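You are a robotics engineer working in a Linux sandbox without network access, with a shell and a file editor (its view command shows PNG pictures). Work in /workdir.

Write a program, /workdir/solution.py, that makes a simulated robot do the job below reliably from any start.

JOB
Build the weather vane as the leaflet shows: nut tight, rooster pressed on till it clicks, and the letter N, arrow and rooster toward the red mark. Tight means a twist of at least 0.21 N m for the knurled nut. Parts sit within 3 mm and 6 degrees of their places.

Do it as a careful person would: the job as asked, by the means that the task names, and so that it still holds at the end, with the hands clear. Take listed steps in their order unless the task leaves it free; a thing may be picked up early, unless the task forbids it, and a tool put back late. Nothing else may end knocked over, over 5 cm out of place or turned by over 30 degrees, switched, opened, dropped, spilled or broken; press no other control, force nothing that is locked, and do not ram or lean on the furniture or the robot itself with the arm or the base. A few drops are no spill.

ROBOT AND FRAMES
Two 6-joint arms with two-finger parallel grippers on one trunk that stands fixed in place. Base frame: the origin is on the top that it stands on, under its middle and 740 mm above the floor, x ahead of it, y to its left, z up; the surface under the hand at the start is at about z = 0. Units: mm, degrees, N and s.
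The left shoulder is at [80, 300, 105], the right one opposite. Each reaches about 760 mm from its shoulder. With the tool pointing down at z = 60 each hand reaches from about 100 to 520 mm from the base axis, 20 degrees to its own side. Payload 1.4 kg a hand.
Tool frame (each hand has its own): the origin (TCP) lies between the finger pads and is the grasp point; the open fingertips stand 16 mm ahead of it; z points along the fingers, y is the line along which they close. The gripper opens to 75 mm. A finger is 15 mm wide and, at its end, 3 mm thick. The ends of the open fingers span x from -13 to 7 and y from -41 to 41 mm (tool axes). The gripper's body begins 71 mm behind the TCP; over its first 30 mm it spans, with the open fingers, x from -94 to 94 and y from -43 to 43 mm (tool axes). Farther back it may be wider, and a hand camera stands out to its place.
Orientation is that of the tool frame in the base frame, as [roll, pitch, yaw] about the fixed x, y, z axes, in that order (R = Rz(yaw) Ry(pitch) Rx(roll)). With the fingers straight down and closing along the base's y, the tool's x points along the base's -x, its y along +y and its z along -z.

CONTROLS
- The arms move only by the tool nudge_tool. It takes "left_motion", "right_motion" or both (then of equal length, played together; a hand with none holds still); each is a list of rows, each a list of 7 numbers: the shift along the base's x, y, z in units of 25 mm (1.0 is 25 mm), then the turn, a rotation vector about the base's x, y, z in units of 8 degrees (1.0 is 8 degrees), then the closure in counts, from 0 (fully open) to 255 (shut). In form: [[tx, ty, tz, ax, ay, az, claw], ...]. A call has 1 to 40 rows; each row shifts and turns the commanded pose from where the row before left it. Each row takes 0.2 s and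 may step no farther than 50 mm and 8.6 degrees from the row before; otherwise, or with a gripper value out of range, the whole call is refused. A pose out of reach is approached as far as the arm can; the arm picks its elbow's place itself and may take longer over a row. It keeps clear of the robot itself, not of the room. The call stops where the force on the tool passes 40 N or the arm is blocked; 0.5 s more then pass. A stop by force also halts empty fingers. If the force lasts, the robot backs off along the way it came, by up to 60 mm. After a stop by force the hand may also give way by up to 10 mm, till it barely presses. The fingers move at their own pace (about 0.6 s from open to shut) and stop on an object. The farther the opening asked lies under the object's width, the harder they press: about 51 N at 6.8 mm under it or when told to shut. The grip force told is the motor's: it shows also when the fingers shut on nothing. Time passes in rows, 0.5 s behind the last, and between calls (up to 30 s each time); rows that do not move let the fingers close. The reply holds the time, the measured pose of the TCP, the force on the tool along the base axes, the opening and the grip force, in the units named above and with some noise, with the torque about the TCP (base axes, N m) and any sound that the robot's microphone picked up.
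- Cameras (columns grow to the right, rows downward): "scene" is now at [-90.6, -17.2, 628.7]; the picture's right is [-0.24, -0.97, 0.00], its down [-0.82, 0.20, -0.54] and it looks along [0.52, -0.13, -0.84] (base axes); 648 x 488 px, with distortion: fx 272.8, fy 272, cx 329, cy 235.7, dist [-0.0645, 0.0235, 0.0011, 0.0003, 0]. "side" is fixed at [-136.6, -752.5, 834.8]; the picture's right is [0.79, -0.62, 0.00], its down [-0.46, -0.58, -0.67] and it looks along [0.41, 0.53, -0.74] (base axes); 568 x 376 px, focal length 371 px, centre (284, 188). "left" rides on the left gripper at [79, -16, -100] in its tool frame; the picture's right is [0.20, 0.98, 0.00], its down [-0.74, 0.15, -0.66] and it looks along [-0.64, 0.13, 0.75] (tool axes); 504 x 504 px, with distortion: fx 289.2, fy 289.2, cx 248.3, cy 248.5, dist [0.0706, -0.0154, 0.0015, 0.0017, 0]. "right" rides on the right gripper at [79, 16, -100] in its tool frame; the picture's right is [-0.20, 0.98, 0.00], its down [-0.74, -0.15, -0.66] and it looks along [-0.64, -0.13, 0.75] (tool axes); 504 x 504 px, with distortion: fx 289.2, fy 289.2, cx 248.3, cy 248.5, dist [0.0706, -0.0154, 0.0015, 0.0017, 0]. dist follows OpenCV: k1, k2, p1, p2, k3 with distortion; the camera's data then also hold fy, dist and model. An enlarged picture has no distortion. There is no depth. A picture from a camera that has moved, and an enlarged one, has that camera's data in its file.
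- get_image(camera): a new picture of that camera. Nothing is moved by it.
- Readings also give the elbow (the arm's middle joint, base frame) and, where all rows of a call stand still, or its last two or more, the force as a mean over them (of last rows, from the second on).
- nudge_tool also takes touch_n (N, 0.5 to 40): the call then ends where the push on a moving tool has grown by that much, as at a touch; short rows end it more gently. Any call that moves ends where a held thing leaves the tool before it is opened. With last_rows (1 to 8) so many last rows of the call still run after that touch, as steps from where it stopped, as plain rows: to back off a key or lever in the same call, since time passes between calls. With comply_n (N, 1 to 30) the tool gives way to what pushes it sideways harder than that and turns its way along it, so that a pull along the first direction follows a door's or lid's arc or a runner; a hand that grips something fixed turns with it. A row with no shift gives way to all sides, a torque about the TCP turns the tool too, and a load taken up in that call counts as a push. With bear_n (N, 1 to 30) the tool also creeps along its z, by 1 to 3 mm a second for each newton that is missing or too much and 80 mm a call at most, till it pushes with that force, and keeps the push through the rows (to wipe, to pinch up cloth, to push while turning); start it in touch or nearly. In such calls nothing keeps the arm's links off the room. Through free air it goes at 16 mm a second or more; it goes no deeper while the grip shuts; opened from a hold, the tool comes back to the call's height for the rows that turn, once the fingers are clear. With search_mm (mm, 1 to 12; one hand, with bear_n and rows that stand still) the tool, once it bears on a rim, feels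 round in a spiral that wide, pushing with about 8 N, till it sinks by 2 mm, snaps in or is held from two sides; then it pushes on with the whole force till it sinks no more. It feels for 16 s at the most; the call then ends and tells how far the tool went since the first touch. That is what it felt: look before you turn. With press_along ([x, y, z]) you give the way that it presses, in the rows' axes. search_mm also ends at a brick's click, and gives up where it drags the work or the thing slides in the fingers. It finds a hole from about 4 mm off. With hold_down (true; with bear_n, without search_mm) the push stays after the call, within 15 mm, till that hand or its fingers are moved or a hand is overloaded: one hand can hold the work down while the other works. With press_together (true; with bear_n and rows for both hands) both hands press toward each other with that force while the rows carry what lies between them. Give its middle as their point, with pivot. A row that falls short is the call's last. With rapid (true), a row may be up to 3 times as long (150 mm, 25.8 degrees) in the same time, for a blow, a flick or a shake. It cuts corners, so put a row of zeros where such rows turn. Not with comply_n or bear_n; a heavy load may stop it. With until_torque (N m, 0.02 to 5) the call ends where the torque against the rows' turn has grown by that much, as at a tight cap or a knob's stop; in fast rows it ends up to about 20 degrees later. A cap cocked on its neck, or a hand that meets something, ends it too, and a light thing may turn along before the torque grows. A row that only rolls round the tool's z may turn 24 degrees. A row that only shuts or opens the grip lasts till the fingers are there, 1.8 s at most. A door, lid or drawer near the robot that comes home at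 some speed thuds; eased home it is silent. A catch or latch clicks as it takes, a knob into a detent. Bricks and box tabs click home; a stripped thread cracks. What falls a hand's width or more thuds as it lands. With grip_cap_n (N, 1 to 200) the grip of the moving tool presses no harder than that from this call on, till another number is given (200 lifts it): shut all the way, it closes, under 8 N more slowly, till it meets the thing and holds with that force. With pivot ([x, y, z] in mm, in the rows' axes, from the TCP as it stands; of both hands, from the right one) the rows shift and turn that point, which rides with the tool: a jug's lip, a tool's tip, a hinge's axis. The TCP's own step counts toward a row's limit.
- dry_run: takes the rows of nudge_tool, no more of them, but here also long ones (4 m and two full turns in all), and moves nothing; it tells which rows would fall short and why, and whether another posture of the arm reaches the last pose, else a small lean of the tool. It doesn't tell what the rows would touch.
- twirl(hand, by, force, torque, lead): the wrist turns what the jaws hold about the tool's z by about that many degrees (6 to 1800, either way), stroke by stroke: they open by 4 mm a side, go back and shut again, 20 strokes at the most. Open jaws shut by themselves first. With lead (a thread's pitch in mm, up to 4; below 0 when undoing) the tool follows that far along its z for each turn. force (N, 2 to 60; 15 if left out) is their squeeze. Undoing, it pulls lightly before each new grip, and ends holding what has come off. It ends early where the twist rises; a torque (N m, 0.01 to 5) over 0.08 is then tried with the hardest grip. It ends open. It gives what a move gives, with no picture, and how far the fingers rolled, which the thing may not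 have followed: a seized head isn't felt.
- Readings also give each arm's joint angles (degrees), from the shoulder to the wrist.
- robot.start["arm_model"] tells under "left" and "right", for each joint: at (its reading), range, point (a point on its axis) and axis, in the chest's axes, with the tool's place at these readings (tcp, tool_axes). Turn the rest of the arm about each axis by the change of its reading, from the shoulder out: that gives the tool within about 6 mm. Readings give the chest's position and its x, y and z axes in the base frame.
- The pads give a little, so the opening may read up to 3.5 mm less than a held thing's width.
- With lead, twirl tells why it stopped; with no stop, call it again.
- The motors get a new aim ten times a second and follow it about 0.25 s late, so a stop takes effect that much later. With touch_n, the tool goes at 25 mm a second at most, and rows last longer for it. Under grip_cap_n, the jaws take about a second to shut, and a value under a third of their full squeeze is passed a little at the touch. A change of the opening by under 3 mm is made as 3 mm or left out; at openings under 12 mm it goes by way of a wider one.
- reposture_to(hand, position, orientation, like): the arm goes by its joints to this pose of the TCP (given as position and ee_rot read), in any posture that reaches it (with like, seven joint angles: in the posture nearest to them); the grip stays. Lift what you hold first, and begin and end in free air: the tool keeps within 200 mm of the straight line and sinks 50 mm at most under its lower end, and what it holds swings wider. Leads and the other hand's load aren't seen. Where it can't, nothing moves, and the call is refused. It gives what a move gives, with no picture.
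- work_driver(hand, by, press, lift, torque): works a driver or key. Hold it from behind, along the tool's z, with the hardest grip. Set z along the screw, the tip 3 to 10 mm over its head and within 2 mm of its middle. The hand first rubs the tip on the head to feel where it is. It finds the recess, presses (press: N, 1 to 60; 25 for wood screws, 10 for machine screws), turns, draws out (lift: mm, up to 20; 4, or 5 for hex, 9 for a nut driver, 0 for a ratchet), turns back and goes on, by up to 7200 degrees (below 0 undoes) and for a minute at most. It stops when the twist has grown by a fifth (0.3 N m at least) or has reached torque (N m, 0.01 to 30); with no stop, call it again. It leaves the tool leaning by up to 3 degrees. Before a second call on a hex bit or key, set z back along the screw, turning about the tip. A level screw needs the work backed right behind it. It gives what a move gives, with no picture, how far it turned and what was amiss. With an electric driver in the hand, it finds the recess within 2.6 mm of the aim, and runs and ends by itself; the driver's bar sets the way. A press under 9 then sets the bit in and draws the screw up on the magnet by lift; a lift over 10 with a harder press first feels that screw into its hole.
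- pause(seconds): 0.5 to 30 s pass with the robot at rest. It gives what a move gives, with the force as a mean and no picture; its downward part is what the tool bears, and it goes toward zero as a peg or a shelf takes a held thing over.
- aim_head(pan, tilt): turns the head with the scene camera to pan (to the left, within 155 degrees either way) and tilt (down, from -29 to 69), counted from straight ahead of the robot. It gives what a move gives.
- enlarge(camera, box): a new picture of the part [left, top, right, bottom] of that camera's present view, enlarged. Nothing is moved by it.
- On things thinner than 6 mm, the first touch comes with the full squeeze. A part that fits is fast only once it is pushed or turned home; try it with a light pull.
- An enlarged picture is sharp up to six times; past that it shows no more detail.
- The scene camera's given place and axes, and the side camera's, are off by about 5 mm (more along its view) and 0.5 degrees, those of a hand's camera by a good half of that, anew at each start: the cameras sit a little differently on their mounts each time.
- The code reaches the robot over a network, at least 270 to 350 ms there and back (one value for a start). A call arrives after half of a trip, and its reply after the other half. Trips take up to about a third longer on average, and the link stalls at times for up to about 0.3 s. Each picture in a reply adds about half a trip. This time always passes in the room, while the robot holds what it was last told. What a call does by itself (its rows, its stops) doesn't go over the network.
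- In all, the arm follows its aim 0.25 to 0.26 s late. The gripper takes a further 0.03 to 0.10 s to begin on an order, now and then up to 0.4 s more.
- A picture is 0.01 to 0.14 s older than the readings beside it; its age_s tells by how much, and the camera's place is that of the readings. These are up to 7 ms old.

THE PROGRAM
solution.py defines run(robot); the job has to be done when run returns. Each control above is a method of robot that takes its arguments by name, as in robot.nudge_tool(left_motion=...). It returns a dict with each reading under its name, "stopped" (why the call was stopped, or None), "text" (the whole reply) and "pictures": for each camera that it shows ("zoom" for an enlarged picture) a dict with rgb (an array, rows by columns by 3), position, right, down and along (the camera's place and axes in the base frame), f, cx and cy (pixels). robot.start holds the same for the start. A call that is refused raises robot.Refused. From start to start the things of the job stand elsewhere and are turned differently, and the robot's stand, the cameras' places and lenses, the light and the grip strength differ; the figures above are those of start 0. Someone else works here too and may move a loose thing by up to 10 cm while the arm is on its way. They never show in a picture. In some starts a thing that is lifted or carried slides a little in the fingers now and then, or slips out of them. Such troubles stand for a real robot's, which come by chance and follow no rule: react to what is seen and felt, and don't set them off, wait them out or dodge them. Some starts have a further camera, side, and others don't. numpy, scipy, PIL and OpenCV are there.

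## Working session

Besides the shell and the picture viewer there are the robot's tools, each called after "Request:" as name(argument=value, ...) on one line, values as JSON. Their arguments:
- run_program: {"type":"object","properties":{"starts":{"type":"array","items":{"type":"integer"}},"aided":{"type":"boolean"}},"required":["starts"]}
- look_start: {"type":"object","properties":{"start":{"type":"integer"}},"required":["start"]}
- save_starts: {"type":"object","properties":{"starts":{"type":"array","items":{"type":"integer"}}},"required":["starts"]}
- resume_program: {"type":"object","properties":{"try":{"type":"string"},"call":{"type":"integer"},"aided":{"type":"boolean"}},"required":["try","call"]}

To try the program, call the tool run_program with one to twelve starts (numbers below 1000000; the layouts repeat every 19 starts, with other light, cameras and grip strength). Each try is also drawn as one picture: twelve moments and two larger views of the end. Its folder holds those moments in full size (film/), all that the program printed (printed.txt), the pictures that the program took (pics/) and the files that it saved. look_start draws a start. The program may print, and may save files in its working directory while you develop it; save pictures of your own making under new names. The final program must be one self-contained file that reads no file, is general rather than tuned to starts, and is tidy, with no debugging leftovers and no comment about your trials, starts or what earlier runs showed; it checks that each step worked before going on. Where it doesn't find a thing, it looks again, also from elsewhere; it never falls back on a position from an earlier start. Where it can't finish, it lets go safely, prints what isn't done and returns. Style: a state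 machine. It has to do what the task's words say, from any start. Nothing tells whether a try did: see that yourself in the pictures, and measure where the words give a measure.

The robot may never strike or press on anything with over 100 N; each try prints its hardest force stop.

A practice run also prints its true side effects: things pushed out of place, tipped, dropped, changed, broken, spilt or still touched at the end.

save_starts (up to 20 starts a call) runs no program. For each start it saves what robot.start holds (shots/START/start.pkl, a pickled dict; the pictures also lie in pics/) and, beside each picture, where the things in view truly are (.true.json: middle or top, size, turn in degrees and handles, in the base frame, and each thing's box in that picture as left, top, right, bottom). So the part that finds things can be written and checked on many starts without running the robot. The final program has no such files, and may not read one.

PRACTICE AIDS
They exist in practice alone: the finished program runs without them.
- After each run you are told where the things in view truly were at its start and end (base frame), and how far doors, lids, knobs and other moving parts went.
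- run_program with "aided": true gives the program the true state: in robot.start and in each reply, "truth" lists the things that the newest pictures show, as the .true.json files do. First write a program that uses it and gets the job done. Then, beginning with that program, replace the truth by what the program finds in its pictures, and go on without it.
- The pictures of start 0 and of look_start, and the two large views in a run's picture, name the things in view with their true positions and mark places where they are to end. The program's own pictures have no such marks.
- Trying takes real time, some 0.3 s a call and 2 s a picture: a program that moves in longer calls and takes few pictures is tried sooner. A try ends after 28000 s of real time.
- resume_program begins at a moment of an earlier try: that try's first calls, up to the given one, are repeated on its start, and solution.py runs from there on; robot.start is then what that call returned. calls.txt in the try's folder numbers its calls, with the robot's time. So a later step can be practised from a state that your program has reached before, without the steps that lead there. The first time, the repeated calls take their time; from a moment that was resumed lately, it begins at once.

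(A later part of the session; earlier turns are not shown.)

```bash
cd /workdir && cat src/s35_belief.py src/s40_plan.py src/s50_rig.py
```

```text
# ---------------------------------------------------------------- what is believed about the robot and the things

class Belief:
    """Jointly Gaussian knowledge of named groups of six numbers (mm and degrees)."""

    def __init__(self):
        self.mean, self.covariance, self.places, self.used = np.zeros(0), np.zeros((0, 0)), {}, set()

    def __getitem__(self, name):
        self.used.add(name)
        return self.mean[self.places[name]]

    def fade(self, name, share, spread):
        """Keeps only a share of what is known about a group; the rest is drawn anew with this spread."""
        if name not in self.places:
            self.places[name] = slice(len(self.mean), len(self.mean) + 6)
            self.mean, self.covariance = np.pad(self.mean, (0, 6)), np.pad(self.covariance, (0, 6))
        place = self.places[name]
        self.mean[place] *= share
        self.covariance[place] *= share
        self.covariance[:, place] *= share
        self.loosen(name, np.multiply(spread, np.sqrt(1 - share ** 2)))

    def loosen(self, name, spread, axes=np.eye(3)):
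        """Adds this spread, along and about the given axes, to a group."""
        root = np.kron(np.eye(2), axes) * spread
        self.covariance[self.places[name], self.places[name]] += root @ root.T

    def slopes(self, function):
        """The pose that the function gives, and how it changes with each number."""
        self.used = set()
        value, slopes = function(), np.zeros((6, len(self.mean)))
        for k in [k for name in self.used for k in range(len(self.mean))[self.places[name]]]:
            self.mean[k] += 1e-3
            other = function()
            self.mean[k] -= 1e-3
            turn = other[:3, :3] @ value[:3, :3].T
            slopes[:, k] = np.r_[other[:3, 3] - value[:3, 3], turn[[2, 0, 1], [1, 2, 0]] / DEG] * 1e3
        return value, slopes

    def expect(self, function):
        value, slopes = self.slopes(function)
        return value, slopes @ self.covariance @ slopes.T

    def redefine(self, name, slopes):
        """The group now stands for the deviation of another quantity, which has these slopes."""
        change = np.eye(len(self.mean))
        change[self.places[name]] = slopes
        self.covariance = change @ self.covariance @ change.T
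        self.mean[self.places[name]] = 0

    def learn(self, function, seen, information, pull=np.zeros(6), noise=np.zeros((6, 6))):
        """Takes in that the function's pose was seen at this pose, with this information and remaining pull."""
        before = self.mean.copy()
        for _ in range(4):
            value, slopes = self.slopes(function)
            off = difference(value, seen) + slopes @ (before - self.mean)
            link = self.covariance @ slopes.T
            gain = link @ np.linalg.inv(np.eye(6) + information @ (slopes @ link + noise))
            step = before + gain @ (pull - information @ off) - self.mean
            self.mean += step
            if np.abs(step).max() < 0.7:
                break
        self.covariance -= gain @ information @ link.T
        self.covariance = (self.covariance + self.covariance.T) / 2


ON_TABLE = np.array([8, 8, 0.2, 0.15, 0.15, 4])


class Thing:
    """A thing whose pose is believed relative to its parent: the table (None), another thing or an arm."""

    def __init__(self, belief, name):
        self.belief, self.name, self.shape = belief, name, SHAPES[name]
        self.parent = self.anchor = self.entry = None

    def put(self, parent, anchor, spread, entry=0):
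        """The thing is at the anchor, give or take the spread, and comes free when it is lifted by entry."""
        self.parent, self.anchor, self.entry = parent, anchor, entry
        self.belief.fade(self.name, 0, spread)

    def relative(self):
        return self.anchor @ twist(self.belief[self.name])

    def pose(self):
        return self.parent.pose() @ self.relative() if self.parent else self.relative()

    def pass_to(self, parent, symmetry=np.eye(4)):
        """Changes the parent, or the choice among frames in which the thing looks the same, and keeps what is known."""
        def relative():
            return (inverse(parent.pose()) @ self.pose() if parent else self.pose()) @ symmetry

        anchor = relative()
        self.belief.redefine(self.name, self.belief.slopes(lambda: inverse(anchor) @ relative())[1])
        self.parent, self.anchor = parent, anchor

    def solids(self):
        where = self.pose()
        return [solid.at(where) for solid in self.shape.solids]


class Arm:
    """An arm's readings, and the errors that lie between them and where its tool and camera truly are."""
    DRIFT = (1.2, 1.2, 1.2, 0.25, 0.25, 0.25)

    def __init__(self, belief, hand, reply):
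        self.belief, self.hand, self.claw, self.load, self.calibrated = belief, hand, 0, None, False
        self.update(reply)
        self.looked, self.aim = self.joints, self.read
        for name, spread in (("joints", (1.5, 1.5, 1.5, 2, 2.5, 2.5)), ("foot", (2, 2, 2, 0.5, 0.5, 0.5)),
                             ("flange", (2.5, 2.5, 4, 0.3, 0.3, 0.3)), ("drift", self.DRIFT)):
            belief.fade((hand, name), 0, spread)

    def update(self, reply):
        roll, pitch, yaw = reply[self.hand + "_ee_rot"]
        self.set_read(pose(rz(yaw) @ ry(pitch) @ rx(roll), reply[self.hand + "_position"]))
        self.gap = reply[self.hand + "_finger_gap"]
        self.force = np.array(reply.get(self.hand + "_mean force") or reply[self.hand + "_contact_force"], float)
        self.torque = np.array(reply[self.hand + "_torque"], float)

    def set_read(self, read):
        self.read, self.joints = read, backward(self.hand, read)

    def memory(self, joints):
        """How much of the error found at the last look still holds at these joint angles."""
        return np.exp(-(norm(joints - self.looked) / 45) ** 2)

    def refresh(self):
        """Before a look: the error that no model explains has changed with the posture."""
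        if norm(self.joints - self.looked) > 0.3:
            self.belief.fade((self.hand, "drift"), 0.98 * self.memory(self.joints), self.DRIFT)
            self.looked = self.joints

    def _ends(self, joints):
        foot = shift(*SHOULDER[self.hand])
        return (foot @ twist(self.belief[self.hand, "foot"]) @ inverse(foot),
                twist(self.belief[self.hand, "flange"] + self.belief[self.hand, "drift"] * self.memory(joints)))

    def pose(self):
        foot, flange = self._ends(self.joints)
        return foot @ forward(self.hand, self.joints + self.belief[self.hand, "joints"]) @ flange

    def joints_for(self, where):
        """The joint readings at which the tool truly has this pose."""
        joints = self.looked
        for _ in range(2):
            foot, flange = self._ends(joints)
            joints = backward(self.hand, inverse(foot) @ where @ inverse(flange)) - self.belief[self.hand, "joints"]
        return joints

    def room(self, poses):
        """Degrees left to the nearest joint limit, for many poses of the tool."""
        foot, flange = self._ends(self.joints)
        return joint_room(self.hand, backward(self.hand, inverse(foot) @ poses @ inverse(flange)) - self.belief[self.hand, "joints"])

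    def reading_for(self, where):
        return forward(self.hand, self.joints_for(where))

    def true_joints(self):
        return backward(self.hand, self.pose())

    def faces(self):
        frames = [pose(rot, at) for at, rot in links(self.hand, self.true_joints())]
        return np.vstack([carry(frame, faces) for frame, faces in zip(frames, (*ARM_FACES, hand_faces(self.hand, self.gap)))])


class Camera:
    """The scene camera, or one that rides on an arm."""

    def __init__(self, belief, name, picture, arm=None):
        self.belief, self.name, self.arm = belief, name, arm
        view = View(picture)
        self.mount = inverse(arm.read) @ view.given if arm else view.given
        self.size, self.distortion = view.size, np.array(picture.get("dist", np.zeros(5)), float)
        self.matrix = np.r_[np.c_[np.diag(view.focal), view.centre], [(0, 0, 1)]]
        belief.fade((name, "mount"), 0, (2.7, 2.7, 5, 0.5, 0.5, 0.5) if arm else (5, 5, 9, 0.5, 0.5, 0.5))

    def seat(self):
        return self.mount @ twist(self.belief[self.name, "mount"])

    def pose(self):
        return self.arm.pose() @ self.seat() if self.arm else self.seat()

    def pixels(self, points):
        """Where points appear in the full, distorted picture."""
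        seen = carry(inverse(self.pose()), points)
        rays = np.c_[np.clip(seen[:, :2] / np.maximum(seen[:, 2:], 1), -1.5, 1.5), np.ones(len(seen))]
        return cv2.projectPoints(rays, np.zeros(3), np.zeros(3), self.matrix, self.distortion)[0][:, 0]

    def box(self, points, margin):
        """The part of the picture that holds these points with a margin (mm) around them."""
        pixels = np.clip(self.pixels(points), 0, self.size)
        low, high = pixels.min(0), pixels.max(0)
        spare = 2 * margin * self.matrix[0, 0] / norm(np.mean(points, 0) - self.pose()[:3, 3])
        size = np.clip(((high - low + spare) / self.size).max(), 1 / 6, 1) * self.size
        corner = np.clip((low + high - size) / 2, 0, self.size - size)
        return [float(value) for value in (*corner, *(corner + size))]


# ---------------------------------------------------------------- clearance and paths

def _rod(a, b, radius, count):
    return [(*p, radius) for p in np.linspace(a, b, count)]


def _finger_balls():
    """Balls (x, y beyond the pad, z, radius) that fill one finger."""
    balls = []
    for z, far, thick in ((13, -10, 4), (6, -13, 5), (-2, -17, 7), (-11, -22, 10), (-22, -30, 14), (-35, -42, 19),
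                          (-48, -58, 24), (-60, -94, 24)):
        r = thick / 2
        balls += _rod((9 - r, r, z), (far + r, r, z), r, int(np.ceil((9 - far) / max(thick * 0.8, 5))))
    return np.array(balls)


FINGER_BALLS = _finger_balls()
BODY_BALLS = np.array([(x, y, -84, 15) for x in np.linspace(-80, -8, 5) for y in np.linspace(-30, 30, 4)]
                      + _rod((-44, 0, -115), (-44, 0, -170), 33, 4) + [(-85, 0, -110, 20)])
ARM_BALLS = (np.array(_rod((0, 0, 60), (0, 0, 264), 44, 6)),
             np.array(_rod((-45, 0, 30), (-60, 0, 245), 40, 7)),
             np.array([(0, 0, -30, 38), (45, 0, -74, 36), (70, 0, -74, 30)]))


@functools.lru_cache
def hand_balls(hand, gap):
    camera = np.array([79, 16 * SIDE[hand], -101])
    fingers = [(FINGER_BALLS + (0, gap / 2, 0, 0)) * (1, side, 1, 1) for side in (1, -1)]
    return np.vstack(fingers + [BODY_BALLS, _rod((-5, 0, -135), camera, 7, 9), [(*camera, 18)]])


def place_balls(at, rot, balls):
    """Balls given in a frame (or in many frames at once) in the outer frame."""
    centres = balls[:, :3] @ np.swapaxes(rot, -1, -2) + at[..., None, :]
    return np.concatenate([centres, np.broadcast_to(balls[:, 3:], centres.shape[:-1] + (1,))], -1)


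def gaps(these, those):
    """The distances between two sets of balls."""
    a, b = these[..., :3], those[..., :3]
    squares = dot(a, a)[..., None] + dot(b, b)[..., None, :] - 2 * a @ np.swapaxes(b, -1, -2)
    return np.sqrt(np.maximum(squares, 0)) - these[..., 3:] - those[..., None, :, 3]


def as_balls(points, radius):
    return np.c_[points, np.full(len(points), radius)]


STAND = [post(130, 0, 25), post(60, 0, 600, -10), block(120, 120, 540, 720, -90)] + [
    solid for x, y, _ in SHOULDER.values() for solid in (post(100, 0, 145, x + 5, y), block(80, 205, 0, 8, x, y))]


COARSE_HAND = np.array([(-44, 0, -85, 72), (-44, 0, -150, 40), (-15, 0, -25, 58), (70, 0, -104, 32), (25, 0, -120, 22)])


class Space:
    """The room as one arm meets it, with what its hand holds; the other arm may take any of the given postures."""

    def __init__(self, hand, gap, solids, postures=(), load=np.zeros((0, 4))):
        self.hand, self.gap, self.load, self.solids = hand, gap, load, list(solids) + STAND
        self.other = np.vstack([np.zeros((0, 4))] + [
            place_balls(*link, balls) for joints in postures
            for link, balls in zip(links(HANDS[hand == "right"], joints), (*ARM_BALLS, COARSE_HAND))])

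    def clearance(self, joints, gap=None, tips=1):
        """The least distance to anything, for each set of joint angles; that of the fingertips counts tips times."""
        hand = np.vstack([hand_balls(self.hand, self.gap if gap is None else gap), self.load])
        upper, fore, wrist, tool = (place_balls(*link, balls) for link, balls in
                                    zip(links(self.hand, np.atleast_2d(joints)), (*ARM_BALLS, hand)))
        balls = np.concatenate([upper[:, 2:], fore, wrist, tool], 1)
        centres, radii = balls[..., :3], balls[..., 3]
        least = centres[..., 2] - radii
        low, high = centres.min((0, 1)), centres.max((0, 1))
        for solid in self.solids:
            middle = solid.frame[:3, 3]
            if norm(middle - np.clip(middle, low, high)) < norm(solid.half) + 100:
                least = np.minimum(least, solid.distance(centres) - radii)
        least[:, -len(hand):] *= np.where(hand[:, 2] > -15, tips, 1)
        least = least.min(1)
        for mine, theirs, spare in ((balls, self.other[None], 10), (tool, upper, 0)):
            if theirs.shape[1]:
                least = np.minimum(least, gaps(mine, theirs).min((1, 2)) - spare)
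        return least

    def route(self, start, goal, margin=22.0):
        """Joint-space waypoints from start to goal that keep the margin, except where the ends lie closer."""
        ends = np.minimum(self.clearance([start, goal]) - 1, margin)

        def free(a, b):
            way = np.linspace(a, b, int(np.abs(b - a).max() / 2) + 2)
            need = np.minimum(*(end + 0.6 * np.abs(way - q).max(1) for end, q in zip(ends, (start, goal))))
            need = np.minimum(need, margin)
            return all((self.clearance(way[k::4]) >= need[k::4]).all() for k in (2, 0, 1, 3) if len(way) > k)

        if free(start, goal):
            return [goal]
        random = np.random.default_rng(0)
        low = np.maximum(LIMITS[self.hand][:, 0] + 3, np.minimum(start, goal) - 50)
        high = np.minimum(LIMITS[self.hand][:, 1] - 3, np.maximum(start, goal) + 50)
        low[2] = max(low[2], 30)
        trees = [[start]], [[goal]]
        for turn in range(1500):
            mine, theirs = trees[turn % 2], trees[1 - turn % 2]
            aim = random.uniform(low, high)
            branch = min(mine, key=lambda way: norm(way[-1] - aim))
            new = branch[-1] + (aim - branch[-1]) * min(1, random.uniform(10, 45) / norm(aim - branch[-1]))
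            if not free(branch[-1], new):
                continue
            mine.append(branch + [new])
            meeting = min(theirs, key=lambda way: norm(way[-1] - new))
            if free(new, meeting[-1]):
                way = (mine[-1] + meeting[::-1])[::1 if turn % 2 == 0 else -1]
                short = [0]
                while short[-1] < len(way) - 1:
                    short.append(next(k for k in range(len(way) - 1, short[-1], -1)
                                      if k == short[-1] + 1 or free(way[short[-1]], way[k])))
                return [way[k] for k in short[1:]]
        return None


# ---------------------------------------------------------------- moving and looking

STILL = np.zeros(6)
LOW_THINGS = block(2400, 2400, 0, 40)  # travel stays above whatever may lie unseen on the table


def claw_for(gap):
    return int(np.clip(round(255 * (1 - gap / 75)), 0, 255))


def eased(poses, mm, degrees):
    """Poses along a densely given path, one to a row, beginning and ending slowly."""
    steps = np.array([difference(b, a) for a, b in zip(poses, poses[1:])])
    along = np.r_[0, np.cumsum(np.maximum(norm(steps[:, :3]) / mm, norm(steps[:, 3:]) / degrees) + 1e-9)]
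    count = 1
    while (speeds := np.minimum(np.minimum(np.arange(count) + 1, count - np.arange(count)) / 3, 1)).sum() < along[-1]:
        count += 1
    places = np.interp(np.cumsum(speeds) / speeds.sum() * along[-1], along, np.arange(len(poses)))
    return [moved(poses[k], steps[k] * (place - k)) for place, k in zip(places, np.minimum(places.astype(int), len(steps) - 1))]


class Rig:
    """The robot together with all that is believed about it and about the things around it."""

    def __init__(self, robot):
        self.robot, self.belief, self.things = robot, Belief(), {}
        self.arms = {hand: Arm(self.belief, hand, robot.start) for hand in HANDS}
        self.cameras = {name: Camera(self.belief, name, robot.start["pictures"][name], self.arms.get(name))
                        for name in ("scene", *HANDS)}

    def other(self, arm):
        return self.arms[HANDS[arm.hand == "right"]]

    def note(self, reply):
        for arm in self.arms.values():
            arm.update(reply)
        return reply

    # Moves. Poses are true poses of the tool unless they are called readings.

    def play(self, arm, readings, **options):
        """Leads the arm's aim through these readings, one to a row; the reply of the last call is returned."""
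        steps = [difference(b, a) for a, b in zip([arm.aim] + readings, readings)]
        rows = [[float(value) for value in (*step[:3] / 25, *step[3:] / 8, arm.claw)] for step in steps]
        for first in range(0, len(rows), 40):
            reply = self.note(self.robot.nudge_tool(**{arm.hand + "_motion": rows[first:first + 40]}, **options))
            arm.aim = arm.read if reply["stopped"] else readings[:first + 40][-1]
            if reply["stopped"] and options:
                break
            if reply["stopped"]:
                raise Trouble(f"the {arm.hand} arm was stopped: {reply['stopped']}")
        return reply

    def push(self, arm, *poses, mm=15, degrees=5, **options):
        """Moves the aim straight from pose to pose, whether or not the soft arm can follow."""
        return self.play(arm, eased([arm.aim] + [arm.reading_for(where) for where in poses], mm, degrees), **options)

    def glide(self, arm, *poses, **options):
        """Moves a tool that is in free air straight from pose to pose, making up for what it trails its aim."""
        arm.aim = arm.read
        return self.push(arm, *poses, **options)

    def settle(self, arm, where, mm=0.6, tries=4):
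        """Corrects for sag and friction until the tool rests at the pose."""
        for _ in range(tries):
            off = difference(arm.reading_for(where), arm.read)
            if norm(off[:3]) < mm and norm(off[3:]) < mm:
                break
            self.glide(arm, where)

    def solids(self, *without):
        return [solid for thing in self.things.values() if thing not in without for solid in thing.solids()]

    def space(self, arm, postures=()):
        """The room for this arm's travel, with what it holds; the other arm is going to take the postures."""
        load = as_balls(carry(arm.load.relative(), arm.load.shape.hull(10)), 3) if arm.load else np.zeros((0, 4))
        return Space(arm.hand, max(arm.gap, 75 * (1 - arm.claw / 255)), self.solids(arm.load) + [LOW_THINGS],
                     [self.other(arm).true_joints(), *postures], load)

    def travel(self, arm, where):
        """Takes the tool to a pose on a way that keeps clear of everything."""
        way = self.space(arm).route(arm.true_joints(), backward(arm.hand, where))
        if way is None:
            raise Trouble(f"no clear way for the {arm.hand} arm")
        corners = [arm.joints] + [arm.joints_for(forward(arm.hand, joints)) for joints in way[:-1]] + [arm.joints_for(where)]
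        readings = []
        for a, b in zip(corners, corners[1:]):
            dense = [forward(arm.hand, joints) for joints in np.linspace(a, b, int(np.abs(b - a).max() / 3) + 2)]
            readings += eased(dense, *((30, 6) if arm.load else (42, 8)))
        arm.aim = arm.read
        self.play(arm, readings)

    def grip(self, arm, gap, **options):
        arm.claw = claw_for(gap)
        return self.play(arm, [arm.aim], **options)

    # Looks.

    def picture(self, camera, points=None, margin=10):
        """A new picture, enlarged around the points if there are any."""
        if points is None:
            view = View(self.robot.get_image(camera=camera.name)["pictures"][camera.name])
        else:
            view = View(self.robot.enlarge(camera=camera.name, box=camera.box(points, margin))["pictures"]["zoom"])
        if camera.arm:
            camera.arm.set_read(view.given @ inverse(camera.mount))
        else:
            camera.mount = view.given
        for arm in self.arms.values():
            if arm is camera.arm or arm.load:
                arm.refresh()
        return view

    def faces(self, without=None):
        """All that can hide a thing from a camera."""
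        return np.vstack([arm.faces() for arm in self.arms.values() if arm is not without]
                         + [carry(thing.pose(), thing.shape.faces) for thing in self.things.values()
                            if thing is not without and thing.name not in ("can", "leaflet")])

    def match(self, camera, view, thing, doubt=STILL):
        """Lays a thing on a picture, allowing that it has moved by the doubt (mm and degrees, in its parent's axes)."""
        expected, covariance = self.belief.expect(lambda: inverse(camera.pose()) @ thing.pose())
        eye = inverse(camera.pose())
        root = np.kron(np.eye(2), (eye @ thing.parent.pose() if thing.parent else eye)[:3, :3]) * doubt
        match = Match(view, thing.shape, expected, covariance + model_noise(expected) + root @ root.T, carry(eye, self.faces(thing)))
        match.surprise = match.distance(covariance + model_noise(expected))
        return match

    def observe(self, camera, view, thing, doubt=STILL, least=0.55):
        """Learns a thing's pose from a picture; tells whether it was seen."""
        match = self.match(camera, view, thing, doubt)
        if match.found < least or match.count < 25:
            return False
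        if match.surprise > 4 and thing.name == "base":
            self.belief.loosen((camera.name, "drift" if camera.arm else "mount"), Arm.DRIFT)
        elif match.surprise > 4 and doubt is STILL:
            return False
        elif match.surprise > 4:
            self.belief.loosen(thing.name, doubt, thing.anchor[:3, :3].T)
        self.belief.learn(lambda: inverse(camera.pose()) @ thing.pose(), match.pose, match.information, match.pull,
                          model_noise(match.pose))
        return True

    def calibrate_camera(self, arm):
        """Finds how a hand's camera sits on its mount from the fingers in its picture."""
        camera, fingers = self.cameras[arm.hand], finger_shape(arm.gap)
        view = self.picture(camera, carry(arm.pose(), fingers.hull()), 12)
        match = Match(view, fingers, *self.belief.expect(lambda: inverse(camera.seat())), np.zeros((0, 3, 3)))
        if match.found > 0.5:
            self.belief.learn(lambda: inverse(camera.seat()), match.pose, match.information, match.pull,
                              np.diag(np.square([0.2, 0.6, 0.8, 0.5, 0.5, 0.3])))
        return match.found > 0.5
```

```bash
cd /workdir && cat src/s55_grips.py src/s60_skills.py
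```

```text
# ---------------------------------------------------------------- the leaflet's steps and how each part can be held

ANY_TURN = range(0, 360, 15)
QUARTERS = (0, 90, 180, 270)
MAST_TIP = 176
STANDOFF = shift(z=-50)


class Hold:
    """A grip on a part: the tool's pose in the part's frame, the part's width there, and how unwelcome the grip is."""

    def __init__(self, name, centre, yaw, tilt, ahead, width, spare, cost):
        self.name, self.tool = name, tool_pose(centre, yaw, tilt) @ shift(z=-ahead)
        self.tilt, self.width, self.opening, self.cost = tilt, width, min(width + spare, 75), cost

    def fits(self):
        """Whether the open hand keeps clear of the part itself."""
        points = carry(inverse(self.tool), SHAPES[self.name].hull(4))
        balls = hand_balls("right", self.opening)
        return gaps(balls, as_balls(points, 0)).min() > 1.5

    @functools.lru_cache(None)
    def shortfall(self, height):
        """How far above its seat, at this height on the mast, the hand has to stop before its palm meets the tip."""
        balls = place_balls(self.tool[:3, 3] + height * UP, self.tool[:3, :3], BODY_BALLS)
        rises = np.arange(0, 200, 2)
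        apart = SHAPES["mast"].solids[-1].distance(balls[:, :3] + rises[:, None, None] * UP) - balls[:, 3]
        return rises[np.argmax(apart.min(1) > 4)]


def holds(name, centres, yaws, tilts, aheads, width, spare=24, best=35, cost=0.0):
    """A family of holds; the first centre, the first depth and the best tilt are the most welcome."""
    return [Hold(name, centre, yaw, tilt, ahead, width, spare, cost + 0.1 * k + 0.15 * n + abs(tilt - best) / 80)
            for k, centre in enumerate(centres) for yaw in yaws for tilt in tilts for n, ahead in enumerate(aheads)]


def heights(*zs, x=0.0):
    return [(x, 0, z) for z in zs]


class Part:
    """A step of the leaflet: the part goes to its seat on the host, which it first meets at the entry height above it."""

    def __init__(self, name, host, seat, entry, same, *families):
        self.name, self.host, self.seat, self.entry, self.same = name, host, seat, entry, same
        self.holds = [hold for family in families for hold in holds(name, *family)]


def on_mast(name, height, same, *families):
    return Part(name, "mast", shift(z=height), MAST_TIP - height, same, *families)


def on_cross(name, bearing, turn, edges, same=(0,)):
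    """A letter is held by its faces or by its edges, which lie at these two places along it."""
    return Part(name, "cross", spin(bearing) @ shift(85.2, 0, 18) @ spin(turn - bearing), 13, same,
                (heights(22, 16), (0, 180), range(-20, 72, 4), (4, 9), 6, 24, 30),
                (heights(17, x=np.mean(edges)), (90, 270), range(-20, 72, 4), (6, 10), np.ptp(edges), 15, 33, 0.3))


TILTS = range(-30, 64, 4)
PARTS = [
    Part("mast", "base", shift(z=55.5), 32, QUARTERS, (heights(60, 45, 75, 90, 105), [0], range(24, 92, 6), [0], 12, 28, 55)),
    on_mast("sleeve", 5, ANY_TURN, (heights(16), [0], TILTS, [5], 28)),
    on_mast("large ball", 30, ANY_TURN, (heights(25), [0], TILTS, [3], 56)),
    on_mast("cross", 80, QUARTERS, (heights(18), [0], TILTS, [11], 24.8)),
    on_cross("S", 180, 0, (-14.9, 15)), on_cross("N", 0, 0, (-15, 15)),
    on_cross("W", 90, 90, (-20.2, 20.2), (0, 180)), on_cross("E", 270, 90, (-13.2, 14.8)),
    on_mast("small ball", 104, ANY_TURN, (heights(16), [0], TILTS, [5], 40)),
    on_mast("nut", 136, ANY_TURN, (heights(9), [0], TILTS, [12], 30.7, 24, 30)),
    on_mast("arrow", 150, (0,), (heights(39), (90, 270), TILTS, [9], 21.8, 24, 40),
            (heights(22), (0, 180), TILTS, [6], 21.7, 24, 30, 0.3)),
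    Part("rooster", "arrow", shift(z=46), 12, (0,), (heights(40, 33, 47), (0, 180), range(22, 80, 4), (4, 9), 6, 24, 50))]


# ---------------------------------------------------------------- choosing arm, hold and way

class Berth:
    """Where a part can be stood: a seat on a host (None is the table), met at the entry height, with its turns' costs."""

    def __init__(self, host, seat, entry, turns, final=False):
        self.host, self.seat, self.entry, self.turns, self.final = host, seat, entry, turns, final

    def pose(self):
        return self.host.pose() @ self.seat if self.host else self.seat

    def shortfall(self, hold):
        return hold.shortfall(self.seat[2, 3]) if self.host and self.host.name == "mast" else 0


class End:
    """One end of a carry for one arm: for each hold, the ways (lists of tool poses) by which that end can be served."""

    def __init__(self, arm, space, holds, turns, ways, costs, spare=None):
        self.space, self.holds, self.turns, self.spare, self.known = space, holds, list(turns), spare, {}
        self.joints, room = backward(arm.hand, ways), arm.room(ways).min(-1)
        twisted = np.square(self.joints[..., 4:] / 100).sum(-1).max(-1)
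        self.costs = np.where(room > 3.5, costs + 2 * np.maximum(1 - room / 18, 0) ** 2 + 0.5 * twisted, np.inf)
        self.bounds = self.costs.min(1)

    def best(self, k):
        """The least cost for a hold, now with clearance, and the turn that has it."""
        if k not in self.known:
            hold, best = self.holds[k], (np.inf, None)
            for n in np.argsort(self.costs[k]):
                if self.costs[k, n] < best[0] - 0.05 and hold.fits:
                    gap = hold.opening if self.spare is None else min(hold.width + self.spare, 75)
                    clear = self.space.clearance(self.joints[k, n], gap, 4).min()
                    if clear > 3 and (cost := self.costs[k, n] + 2 * max(1 - clear / 20, 0) ** 2) < best[0]:
                        best = cost, self.turns[n]
            self.known[k] = best
        return self.known[k]


def pick_end(arm, space, part, where, entry):
    grips = np.array([where @ spin(side) for side in part.same]) @ np.array([hold.tool for hold in part.holds])[:, None]
    ways = np.stack([grips @ STANDOFF, grips @ shift(z=-22), grips, shift(z=entry + 10) @ grips], 2)
    return End(arm, space, part.holds, part.same, ways, 0)


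def place_end(arm, space, part, berth):
    goals = np.array([berth.pose() @ spin(turn) for turn in berth.turns]) @ np.array([hold.tool for hold in part.holds])[:, None]
    shortfalls = np.array([[berth.shortfall(hold)] for hold in part.holds])
    low, high = goals.copy(), shift(z=berth.entry + 10) @ goals
    low[..., 2, 3] += shortfalls
    ways = np.stack([high, (low + high) / 2, low, low @ shift(z=-35)], 2)
    return End(arm, space, part.holds, berth.turns, ways, shortfalls / 25 + list(berth.turns.values()), 12)


class Leg:
    """One carry: which arm takes the part, with which hold, from which side, to which berth and at which turn there."""

    def __init__(self, cost=np.inf, arm=None, hold=None, side=0, berth=None, turn=0):
        self.cost, self.arm, self.hold, self.side, self.berth, self.turn = cost, arm, hold, side, berth, turn


def best_leg(picks, places, berth, limit=np.inf):
    """The cheapest carry between two ends, each given for both arms; its cost is infinite if none is under the limit."""
    best = Leg()
    options = [(pick.bounds[k] + places[arm].bounds[k] + hold.cost, arm.hand, k, arm, hold)
               for arm, pick in picks.items() for k, hold in enumerate(pick.holds)]
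    for bound, _, k, arm, hold in sorted(options):
        if bound >= min(best.cost, limit):
            break
        first, side = picks[arm].best(k)
        if first + places[arm].bounds[k] + hold.cost < min(best.cost, limit):
            second, turn = places[arm].best(k)
            if first + second + hold.cost < min(best.cost, limit):
                best = Leg(first + second + hold.cost, arm, hold, side, berth, turn)
    return best


def resting_places(rig, part):
    """Berths at which a part can be set down, to be taken up in another way."""
    if part.name in LETTER_OUTLINES:
        return [Berth(rig.things["holder"], SLOTS["mast"] @ spin(turn), 13, {0: 0}) for turn in ANY_TURN]
    if part.name in SLOTS:
        return [Berth(rig.things["holder"], SLOTS[part.name], part.entry, {turn: 0}) for turn in (0, 180)]
    thing, found = rig.things[part.name], []
    solids, points = rig.solids(thing) + STAND, thing.shape.hull(15)
    turns = [0] if thing.shape.round else range(0, 360 // len(part.same), 30)
    for spot, turn in itertools.product(grid(range(220, 520, 50), range(-500, 501, 50), 0), turns):
        seat = pose(rz(turn), spot)
        if (clear := min(solid.distance(carry(seat, points)).min() for solid in solids)) > 25:
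            found.append((min(clear, 70), Berth(None, seat, 0, dict.fromkeys(part.same, 0))))
    found.sort(key=lambda entry: norm(entry[1].seat[:3, 3] - rig.things["base"].pose()[:3, 3]) / 8 - entry[0])
    return [berth for _, berth in found[:80]]


def plan_leg(rig, part, goal, detour=2.0):
    """The next carry for a part: straight to the goal, or to a resting place where that is easier by the detour."""
    thing = rig.things[part.name]
    spaces = {arm: Space(arm.hand, 75, rig.solids(thing)) for arm in rig.arms.values()}

    def picks(where, entry):
        return {arm: pick_end(arm, space, part, where, entry) for arm, space in spaces.items()}

    def places(berth):
        return {arm: place_end(arm, space, part, berth) for arm, space in spaces.items()}

    source, target = picks(thing.pose(), thing.entry), places(goal)
    best = best_leg(source, target, goal)
    least = best.cost - detour
    floor = min(end.bounds.min() for end in target.values())
    for berth in resting_places(rig, part) if least > floor + 0.5 else ():
        first = best_leg(source, places(berth), berth, least - floor)
        if first.arm and (second := best_leg(picks(berth.pose(), berth.entry), target, goal, least - first.cost)).arm:
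            best, least = first, first.cost + second.cost - 0.1
    return best


# ---------------------------------------------------------------- skills

SLID = np.array([2.5, 0.5, 2.5, 1.5, 4, 1.5])  # how far a thing may slide between the fingers, in the tool's axes
NUDGED = np.array([4, 4, 0.5, 1, 1, 4])


def park(rig, arm, swings=(40, 55, 25, 70, 10)):
    """Folds the arm up at its own side."""
    options = np.array([(-SIDE[arm.hand] * swing, -25, 100, 70, 0, 0) for swing in swings], float)
    joints = options[np.argmax(np.minimum(rig.space(arm).clearance(options), 50))]
    if np.abs(arm.true_joints() - joints).max() > 8:
        rig.travel(arm, forward(arm.hand, joints))


def facing(camera, point, yaw, tilt, distance):
    """The tool pose at which the hand's camera has a point in good view."""
    where = tool_pose((0, 0, 0), yaw, tilt)
    return shift(*point - carry(where @ camera.seat(), unit((0, -0.3, 1)) * distance)) @ where


def bearing_of(vector):
    return np.arctan2(vector[1], vector[0]) / DEG


def viewpoint(rig, arm, points, options, costs, postures=()):
    """Among options (yaw, tilt, distance), the cheapest free tool pose from which the points can be seen, or None."""
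    camera = rig.cameras[arm.hand]
    poses = np.array([facing(camera, points.mean(0), *option) for option in options])
    joints = backward(arm.hand, poses)
    space, faces = rig.space(arm, postures), rig.faces(arm)
    best, least = None, np.inf
    for k in np.argsort(costs, kind="stable"):
        if costs[k] < least and joint_room(arm.hand, joints[k]) > 7 and space.clearance(joints[k])[0] > 35:
            eye = inverse(poses[k] @ camera.seat())
            cost = costs[k] + 4 * hidden(carry(eye, points), carry(eye, faces), 25).mean()
            if cost < least:
                best, least = poses[k], cost
    return best


def look(rig, camera, doubts, around=None, margin=8):
    """One enlarged picture of some things, each with its doubt; returns those that were seen."""
    if around is None:
        around = np.vstack([carry(thing.pose(), thing.shape.hull()) for thing in doubts])
    view = rig.picture(camera, around, margin)
    return [thing for thing, doubt in doubts.items() if rig.observe(camera, view, thing, doubt)]


def calibrate(rig, arm):
    """Learns an arm's errors by looking at the base from several sides."""
    base, seen = rig.things["base"], 0
    for wish in ((0, 15, 260), (-55, 15, 230), (0, 45, 220), (55, 15, 230), (0, -10, 230)):
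        changes = grid((0, -20, 20, -45, 45), (0, -12, 12, -25, 25, 40), (0, 50, 110, 180))
        ahead = bearing_of(base.pose()[:3, 3] - SHOULDER[arm.hand])
        where = viewpoint(rig, arm, carry(base.pose(), circle(40, 20)), changes + wish + (ahead, 0, 0), norm(changes / (20, 12, 50)))
        if where is not None:
            rig.travel(arm, where)
            if not arm.calibrated:
                arm.calibrated = rig.calibrate_camera(arm)
            seen += len(look(rig, rig.cameras[arm.hand], {base: STILL}, margin=15 if seen else 50))
    if seen < 2:
        raise Trouble(f"the {arm.hand} hand's camera did not find the base")


def pick(rig, thing, leg):
    arm, hold = leg.arm, leg.hold
    camera = rig.cameras[arm.hand]
    thing.pass_to(thing.parent, spin(leg.side))
    arm.claw = claw_for(hold.opening)
    rig.travel(arm, thing.pose() @ hold.tool @ STANDOFF)
    near = [other for other in rig.things.values() if other is not thing and thing.parent and thing.parent in (other, other.parent)]
    for back in (22, 0):
        if thing not in look(rig, camera, {**dict.fromkeys(near, STILL), thing: NUDGED}, carry(thing.pose(), thing.shape.hull()), 15):
            raise Trouble(f"the {thing.name} is not where it was")
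        rig.glide(arm, thing.pose() @ hold.tool @ shift(z=-back), mm=12)
    rig.settle(arm, thing.pose() @ hold.tool, 1.2)
    rig.grip(arm, 0)
    if abs(arm.gap - hold.width + 1.5) > 3.5:
        raise Trouble(f"the fingers missed the {thing.name}")
    thing.pass_to(arm)
    arm.load = thing
    rig.belief.loosen(thing.name, (0.5, 1.5, 0.5, 1, 1, 1), thing.anchor[:3, :3].T)
    rig.glide(arm, shift(z=thing.entry + 18) @ arm.pose(), mm=10)


def goal_of(leg, rise):
    """The tool's pose when the held part is this far above its seat."""
    return leg.berth.pose() @ spin(leg.turn) @ shift(z=rise) @ inverse(leg.arm.load.relative())


def bearers(thing):
    """The thing and all that it rests on, from below."""
    return bearers(thing.parent) + [thing] if thing else []


def watch(rig, arm, points, poses):
    """Sends the other hand to where its camera sees the points across this hand's line of sight, clear of these poses."""
    watcher = rig.other(arm)
    along = bearing_of(points.mean(0) - rig.cameras[arm.hand].pose()[:3, 3])
    options = grid(range(-180, 180, 15), (20, 32, 44, 55, 65), (170, 220, 280, 350, 430))
    costs = 2.5 * np.cos((options[:, 0] - along) * DEG) ** 2 + np.abs(options[:, 1] - 48) / 40 + options[:, 2] / 200
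    watcher.claw = 0
    where = viewpoint(rig, watcher, points, options, costs, backward(arm.hand, np.array(poses)))
    if where is None:
        return rig.cameras["scene"]
    rig.travel(watcher, where)
    return rig.cameras[watcher.hand]


def line_up(rig, leg):
    arm, thing, berth = leg.arm, leg.arm.load, leg.berth
    rig.travel(arm, goal_of(leg, berth.entry + 14))
    mouth = carry(berth.pose(), circle(12, berth.entry if berth.host.name == "mast" else 0) + np.arange(-2, 6)[:, None] * UP * 3)
    low = goal_of(leg, berth.shortfall(leg.hold))
    cameras = watch(rig, arm, mouth, [low, low @ STANDOFF]), rig.cameras[arm.hand]
    doubts = {**dict.fromkeys(bearers(berth.host)[-2:], STILL), thing: SLID}
    for _ in range(4):
        for camera in cameras:
            look(rig, camera, doubts, np.vstack([mouth - 30 * UP, mouth + 45 * UP]), 25)
        off = difference(goal_of(leg, berth.entry + 5), arm.pose())
        if norm(off[:2]) < 0.9 and abs(off[2]) < 2.5 and norm(off[3:]) < 1.2:
            break
        rig.settle(arm, goal_of(leg, berth.entry + 5))
    return cameras


def let_go(rig, leg):
    arm, thing = leg.arm, leg.arm.load
    rig.grip(arm, leg.hold.width + 12)
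    thing.put(leg.berth.host, leg.berth.seat @ spin(leg.turn), (0.5, 0.5, 0.7, 1.2, 1.2, 2.5), leg.berth.entry)
    arm.load = None
    rig.glide(arm, arm.pose() @ shift(z=-40))
```

```bash
cd /workdir && cat dev/harness.py dev/sim.py dev/lib.py last.sh; ls runs shots | head -60
```

```text
"""Logging, overlays and checkpoints for practice runs."""
from sim import *
import lib,sys,os,re
class Proxy:
    def __init__(s,robot,n=0): s.r=robot;s.n=n;s.start=robot.start;s.Refused=robot.Refused;s.last=None;s.verbose=False;s.truth={}
    def __getattr__(s,name):
        def call(**kw):
            r=getattr(s.r,name)(**kw);s.n+=1
            for t in r.get('truth') or []: s.truth[TN.get(t['name'],t['name'])]=t
            if name=='nudge_tool':
                s.last=r;h='left' if 'left_motion' in kw else 'right';rows=np.array(kw[h+'_motion']);opt={k:v for k,v in kw.items() if 'motion' not in k}
                extra=r['text'].split('\n')
                extra=' | '.join(l for l in extra if not l.startswith(('left_','right_','t:','chest','head')) and 'joints allow' not in l)
                LOG('#%d t%.1f %s n%d d%s c%d %s -> p%s F%s M%s gap%.1f/%.0f %s'%(s.n,r['t'],h[0],len(rows),np.round(rows[:,:6].sum(0)*[25,25,25,8,8,8],1),rows[-1,6],opt or '',r[h+'_position'],r.get(h+'_mean force') or r[h+'_contact_force'],r[h+'_torque'],r[h+'_finger_gap'],r[h+'_finger_force'],extra))
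            return r
        return call
def LOG(*a):
    with open('log.txt','a') as f: print(re.sub(' +',' ',' '.join(map(str,a))),file=f)
def overlay(view,shape,where,faces,col,im,k=1):
    e=Edges(view,shape,where,faces,1500)
    for u in e.pixels:
        u=(u+0.5)*k-0.5;cv2.circle(im,(int(u[0]*16),int(u[1]*16)),7,col,-1,cv2.LINE_AA,4)
_M=lib.Match.__init__
CUR={'robot':None}
def _match(self,view,shape,expected,covariance,faces,*a,**k):
    t0=time.process_time();_M(self,view,shape,expected,covariance,faces,*a,**k)
    if CUR['robot'] is None: return
    name=next((n for n,s in SHAPES.items() if s is shape),'other');n=CUR['robot'].n
    if not hasattr(view,'im'): view.im=(255*(view.rgb[...,::-1]/255.)**0.75).astype(np.uint8)
    overlay(view,shape,self.pose,faces,(0,255,0) if self.found>0.55 else (0,0,255),view.im)
    os.makedirs('ov',exist_ok=True);cv2.imwrite('ov/%04d.jpg'%n,view.im,[1,90])
    if self.count:
        os.makedirs('m',exist_ok=True)
        if not os.path.exists('m/%04d.png'%n): cv2.imwrite('m/%04d.png'%n,view.rgb[...,::-1])
        near=faces[(faces[...,2].min(1)<expected[2,3]+150)].astype(np.float32)
        pickle.dump(dict(focal=view.focal,centre=view.centre,name=name,expected=expected,covariance=covariance,faces=near,pose=self.pose,found=self.found),open('m/%04d_%s.pkl'%(n,name),'wb'))
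    if self.count: LOG('   @%d %-10s found %.2f n%d off%s sd%s cpu%.1f'%(n,name,self.found,self.count,np.round(difference(self.pose,expected),1),np.round(np.sqrt(np.diag(covariance)),1),time.process_time()-t0))
lib.Match.__init__=_match
def begin(robot,n=0):
    p=CUR['robot']=Proxy(robot,n);return p
def checkpoint(rig,tag,**more):
    r=rig.robot;rig.robot=None
    pickle.dump((rig,r.n,more),open('ck_%s.pkl'%tag.replace(' ','_'),'wb'));rig.robot=r;LOG('== checkpoint',tag,'call',r.n);print('ck',tag,r.n,end='; ')
def restore(robot,path):
    rig,n,more=pickle.load(open(path,'rb'));rig.robot=begin(robot,n)
    for t in rig.things.values():
        t.shape=SHAPES[t.name]
        if not hasattr(t,'entry'): t.entry=PART[t.name].entry if t.parent else 0
    for a in rig.arms.values():
        if not hasattr(a,'aim'): a.aim=a.read
    return rig,more
def which_start():
    return int(os.path.basename(os.getcwd()).split('start')[1].split('_')[0])
PART={p.name:p for p in PARTS}

def load_match(f):
    d=pickle.load(open(f,'rb'));rgb=cv2.imread(f[:f.rindex('/')+5]+'.png')[...,::-1]
    d['view']=View(dict(right=(1,0,0),down=(0,1,0),along=(0,0,1),position=(0,0,0),f=d['focal'][0],fy=d['focal'][1],cx=d['centre'][0]+.5,cy=d['centre'][1]+.5,rgb=rgb));d['file']=f
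    return d

def simple(rig,name,until=None):
    part=PART[name];th=rig.things[name]
    while True:
        leg=plan_leg(rig,part,goal_berth(rig,part));arm=leg.arm;b=leg.berth;LOG('PLAN',name,arm.hand,leg.hold.tilt,leg.hold.width,leg.side,leg.turn,leg.cost,b.final)
        park(rig,rig.other(arm));pick(rig,th,leg)
        cams=line_up(rig,leg)
        checkpoint(rig,'lined '+name,leg=leg)
        if until: return leg,cams
        short=b.shortfall(leg.hold)
        for rise in [r for r in (b.entry-7,b.entry-40) if r>short+4]+[short-1.5]:
            rig.push(arm,goal_of(leg,rise),mm=6)
            off=difference(arm.pose(),goal_of(leg,rise));LOG('rise',rise,off)
            if off[2]>7: rig.push(arm,arm.pose());break
        let_go(rig,leg)
        for c in cams: look(rig,c,{**dict.fromkeys(bearers(th.parent)[-2:],STILL),th:NUDGED},carry(th.pose(),th.shape.hull()),30)
        LOG('SEAT',name,difference(th.relative(),b.seat@spin(leg.turn)))
        checkpoint(rig,name)
        if b.final: break
"""Offline stand-in: a rig with true things and parked arms."""
from devrob import *
import time
PART={p.name:p for p in PARTS}
BASES={0:(340,-102,-85),1:(332,-150,-85),2:(392,2,-95),3:(416,-146,-40),4:(392,-298,-90),5:(348,-250,-90),6:(388,-194,-90),7:(380,202,-90),8:(396,-102,-90),9:(396,-98,-90),10:(388,-102,-90),11:(332,-142,-90),12:(396,50,-90),13:(384,-90,-90),14:(396,-10,-90),15:(396,2,-90),16:(384,2,-90),17:(380,-102,-90),18:(388,-190,-90)}
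def true_pose(n,t):
    F=pose(rz(t['yaw']),[*t['centre'][:2],t['foot_top_z'][0]])
    return F@{'mast':shift(z=32),'rooster':shift(8.5,0,12),'arrow':shift(-6.7),'can':shift(x=70),'leaflet':shift(y=-90),**{k:shift(z=13) for k in 'SNWE'}}.get(n,np.eye(4))
def add(rig,n,F,parent=None,spread=ON_TABLE):
    t=rig.things[n]=Thing(rig.belief,n);t.put(parent,F,spread,0 if parent is None else PART[n].entry);return t
def from_truth(rig,s):
    T=truth0(s)
    for n,t in T.items():
        if n not in SLOTS: add(rig,n,true_pose(n,t))
    for n in SLOTS: add(rig,n,SLOTS[n],rig.things['holder'],(.5,.5,.4,1.2,1.2,1.5))
    b=BASES[s%19];add(rig,'base',pose(rz(b[2]),(b[0],b[1],0)))
class R0: pass
def offline(s):
    r=R0();r.start=pickle.load(open(f'/workdir/shots/{s}/start.pkl','rb'));rig=Rig(r);from_truth(rig,s)
    for h,a in rig.arms.items(): a.set_read(forward(h,[-SIDE[h]*45,-25,100,70,0,0]))
    return rig
def goal_berth(rig,p):
    turns={t:(t!=0)*0.7+abs(wrap(t))/90 for t in ANY_TURN} if p.name in('arrow','rooster') else dict.fromkeys(p.same,0)
    return Berth(rig.things[p.host],p.seat,p.entry,turns,True)
if __name__=='__main__':
    import sys
    for s in map(int,sys.argv[1:]) if sys.argv[1:] else range(19):
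        rig=offline(s);o=[];t0=time.time()
        for p in PARTS:
            th=rig.things[p.name];t=p.name[:3]+':'
            for n in range(3):
                pl=plan_leg(rig,p,goal_berth(rig,p))
                if not pl.arm: t+='NONE';break
                t+='%s%d/%.1f%s'%(pl.arm.hand[0].upper()+('e' if p.host=='cross' and pl.hold.width>9 else ''),pl.hold.tilt,pl.cost-pl.berth.shortfall(pl.hold)/25,'@%d'%pl.turn if p.name in('arrow','rooster') and pl.turn else '')
                th.put(pl.berth.host,pl.berth.seat@spin(pl.turn),ON_TABLE,pl.berth.entry)
                if pl.berth.final: break
                t+='>'
            o.append(t);th.put(rig.things[p.host],p.seat,ON_TABLE)
        print(s,' '.join(o),'%.1fs'%(time.time()-t0),flush=True)
import glob,os
for _f in sorted(glob.glob('/workdir/src/s*.py')):
    exec(compile(open(_f).read(),_f,'exec'),globals())
np.set_printoptions(precision=2,suppress=True,linewidth=200)
#!/bin/bash
# usage: last.sh [run dir]  -- key lines of the newest run's log
R=${1:-$(ls -d /workdir/runs/* | tail -1)}
grep -E 'PLAN|rise|SEAT|thud|click|sound|crack|stopped|short' $R/log.txt | cut -c1-250
grep '^ @' $R/log.txt | grep -vE 'n0 ' | sed 's/large ball/Lball/;s/small ball/Sball/' | awk '{if($1!=p){printf "| %s ",$1;p=$1}; printf "%s %s ", $2,$4} END {print ""}' | fold -w 230
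runs:
002_start7
003_start7
004_start7
005_start10
005_start15
006_start15
007_start9
008_start9
009_start9
010_start9
011_start9
012_start9
013_start9
014_start9
015_start9

shots:
0
1
10
11
12
13
14
15
16
17
18
2
3
4
5
6
7
8
9
```

View /workdir/start0/pics/000_scene.png

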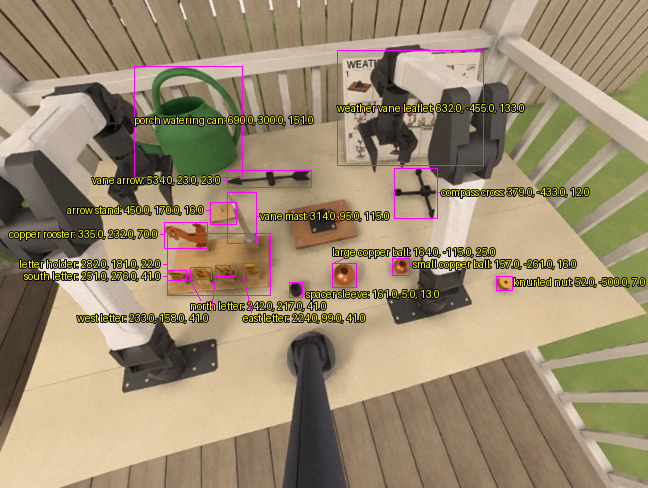

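```bash
cd /workdir && ls runs/015_start9 runs/015_start9/film | head -40; ls v | tail -30; cat dev/devrob.py | head -50; tail -5 runs/015_start9/log.txt | cut -c1-250
```

```text
runs/015_start9:
calls.txt
ck_arrow.pkl
ck_lined_arrow.pkl
film
film.png
log.txt
m
ov
pics
printed.txt
solution.py

runs/015_start9/film:
00_679s.png
01_716s.png
02_716s.png
03_755s.png
04_799s.png
05_842s.png
06_842s.png
07_889s.png
08_939s.png
09_990s.png
10_990s.png
11_1004s.png
a.png
b.png
c.png
scenes0.png
scenes12.png
scenes6.png
from lib import *
import pickle,json
class Dev:
    """Exploration helper (uses truth)."""
    def __init__(s,robot):
        s.r=robot;s.last=robot.start;s.claw={'left':0,'right':0};s.log=[];s.truth={};s.note(robot.start)
        s.cam=dict(robot.start.get('pictures',{}));s.extra=[];s.load={h:np.zeros((0,4)) for h in HANDS};s.skip=set()
        s.mount={h:inverse(s.pose(h))@campose(s.cam[h]) for h in HANDS if h in s.cam}
    def note(s,r):
        for t in r.get('truth') or []: s.truth[t['name']]=t
        if 'left_position' in r: s.last=r
        return r
    def pose(s,h):
        a=s.last[h+'_ee_rot'];return pose(rz(a[2])@ry(a[1])@rx(a[0]),s.last[h+'_position'])
    def q(s,h): return backward(h,s.pose(h))
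    def solids(s):
        o=list(s.extra)
        for n,t in s.truth.items():
            if n in s.skip: continue
            F=pose(rz(t['yaw']),t['centre'])
            if 'leaflet' in n: o.append(Solid(F@pose(rx(-36)),420,20,330))
            elif 'can' in n: o+=[Solid(F@shift(x=70),260,150,302),Solid(F,459,40,302)]
            else: o.append(Solid(F,*t['size']))
        return o
    def space(s,h):
        return Space(h,s.last[h+'_finger_gap'],s.solids(),s.q(HANDS[h=='right']),s.load[h])
    def rows(s,h,Ms,**kw):
        cur=s.pose(h);rows=[]
        for M in Ms:
            d=difference(M,cur);rows.append([float(x) for x in np.r_[d[:3]/25,d[3:]/8]]+[s.claw[h]]);cur=M
        for i in range(0,len(rows),40):
            s.note(s.r.nudge_tool(**{h+'_motion':rows[i:i+40]},**kw))
            if s.last['stopped']: print('STOP',s.last['stopped']);break
        return s.last
    def line(s,h,M,mm=25,deg=6,**kw):
        c=s.pose(h);d=difference(M,c)
        n=int(max(1,np.ceil(norm(d[:3])/mm),np.ceil(norm(d[3:])/deg)))
        return s.rows(h,[moved(c,d*k/n) for k in range(1,n+1)],**kw)
    def go(s,h,M,margin=25):
        g=backward(h,M) if M.ndim==2 else M
        way=s.space(h).route(s.q(h),g,margin)
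        if way is None: print('no route');return None
        Ms=[];a=s.q(h)
        for b in way:
            n=1
            while 1:
                P=[forward(h,x) for x in np.linspace(a,b,n+1)];d=np.array([difference(A,B) for A,B in zip(P[1:],P)])
                if norm(d[:,:3]).max()<40 and norm(d[:,3:]).max()<7.5: break
                n+=1
            Ms+=P[1:];a=b
 @544 arrow found 0.75 n814 off[ 0.1 0.5 1.1 1.2 -1.3 -0.4] sd[4. 1.1 4.1 1.2 3.9 1.2] cpu0.1
SEAT arrow [ 1.3 -0.36 0.13 0.08 1.34 -0.42]
== checkpoint arrow call 544
PLAN rooster right 42 6 0 120 2.3983953402801776 True
#545 t1004.3 l n19 d[-145.9 311.2 -31.4 35.3 25. 124.3] c0 -> p[229.3, 441.3, 236.8] F[1.9, -0.8, 1.5] M[0.0, 0.0, -0.02] gap74.8/0 
```

```bash
cd /workdir && ls pics | head; ls runs/002_start7/pics | head -30; ls runs/002_start7 runs/003_start7 | head -40; du -sh runs; df -h . | tail -1
```

```text
000_left.json
000_left.png
000_right.json
000_right.png
000_scene.json
000_scene.png
000_side.json
000_side.png
001_zoom.json
001_zoom.png
002_zoom.json
002_zoom.png
003_zoom.json
003_zoom.png
004_zoom.json
004_zoom.png
005_zoom.json
005_zoom.png
006_zoom.json
006_zoom.png
007_zoom.json
007_zoom.png
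008_zoom.json
008_zoom.png
009_zoom.json
009_zoom.png
010_zoom.json
010_zoom.png
012_zoom.json
012_zoom.png
runs/002_start7:
calls.txt
film
film.png
pics
printed.txt
solution.py

runs/003_start7:
calls.txt
film
film.png
pics
printed.txt
solution.py
430M	runs
/dev/vda        252G  2.0G   80G   3% /
```

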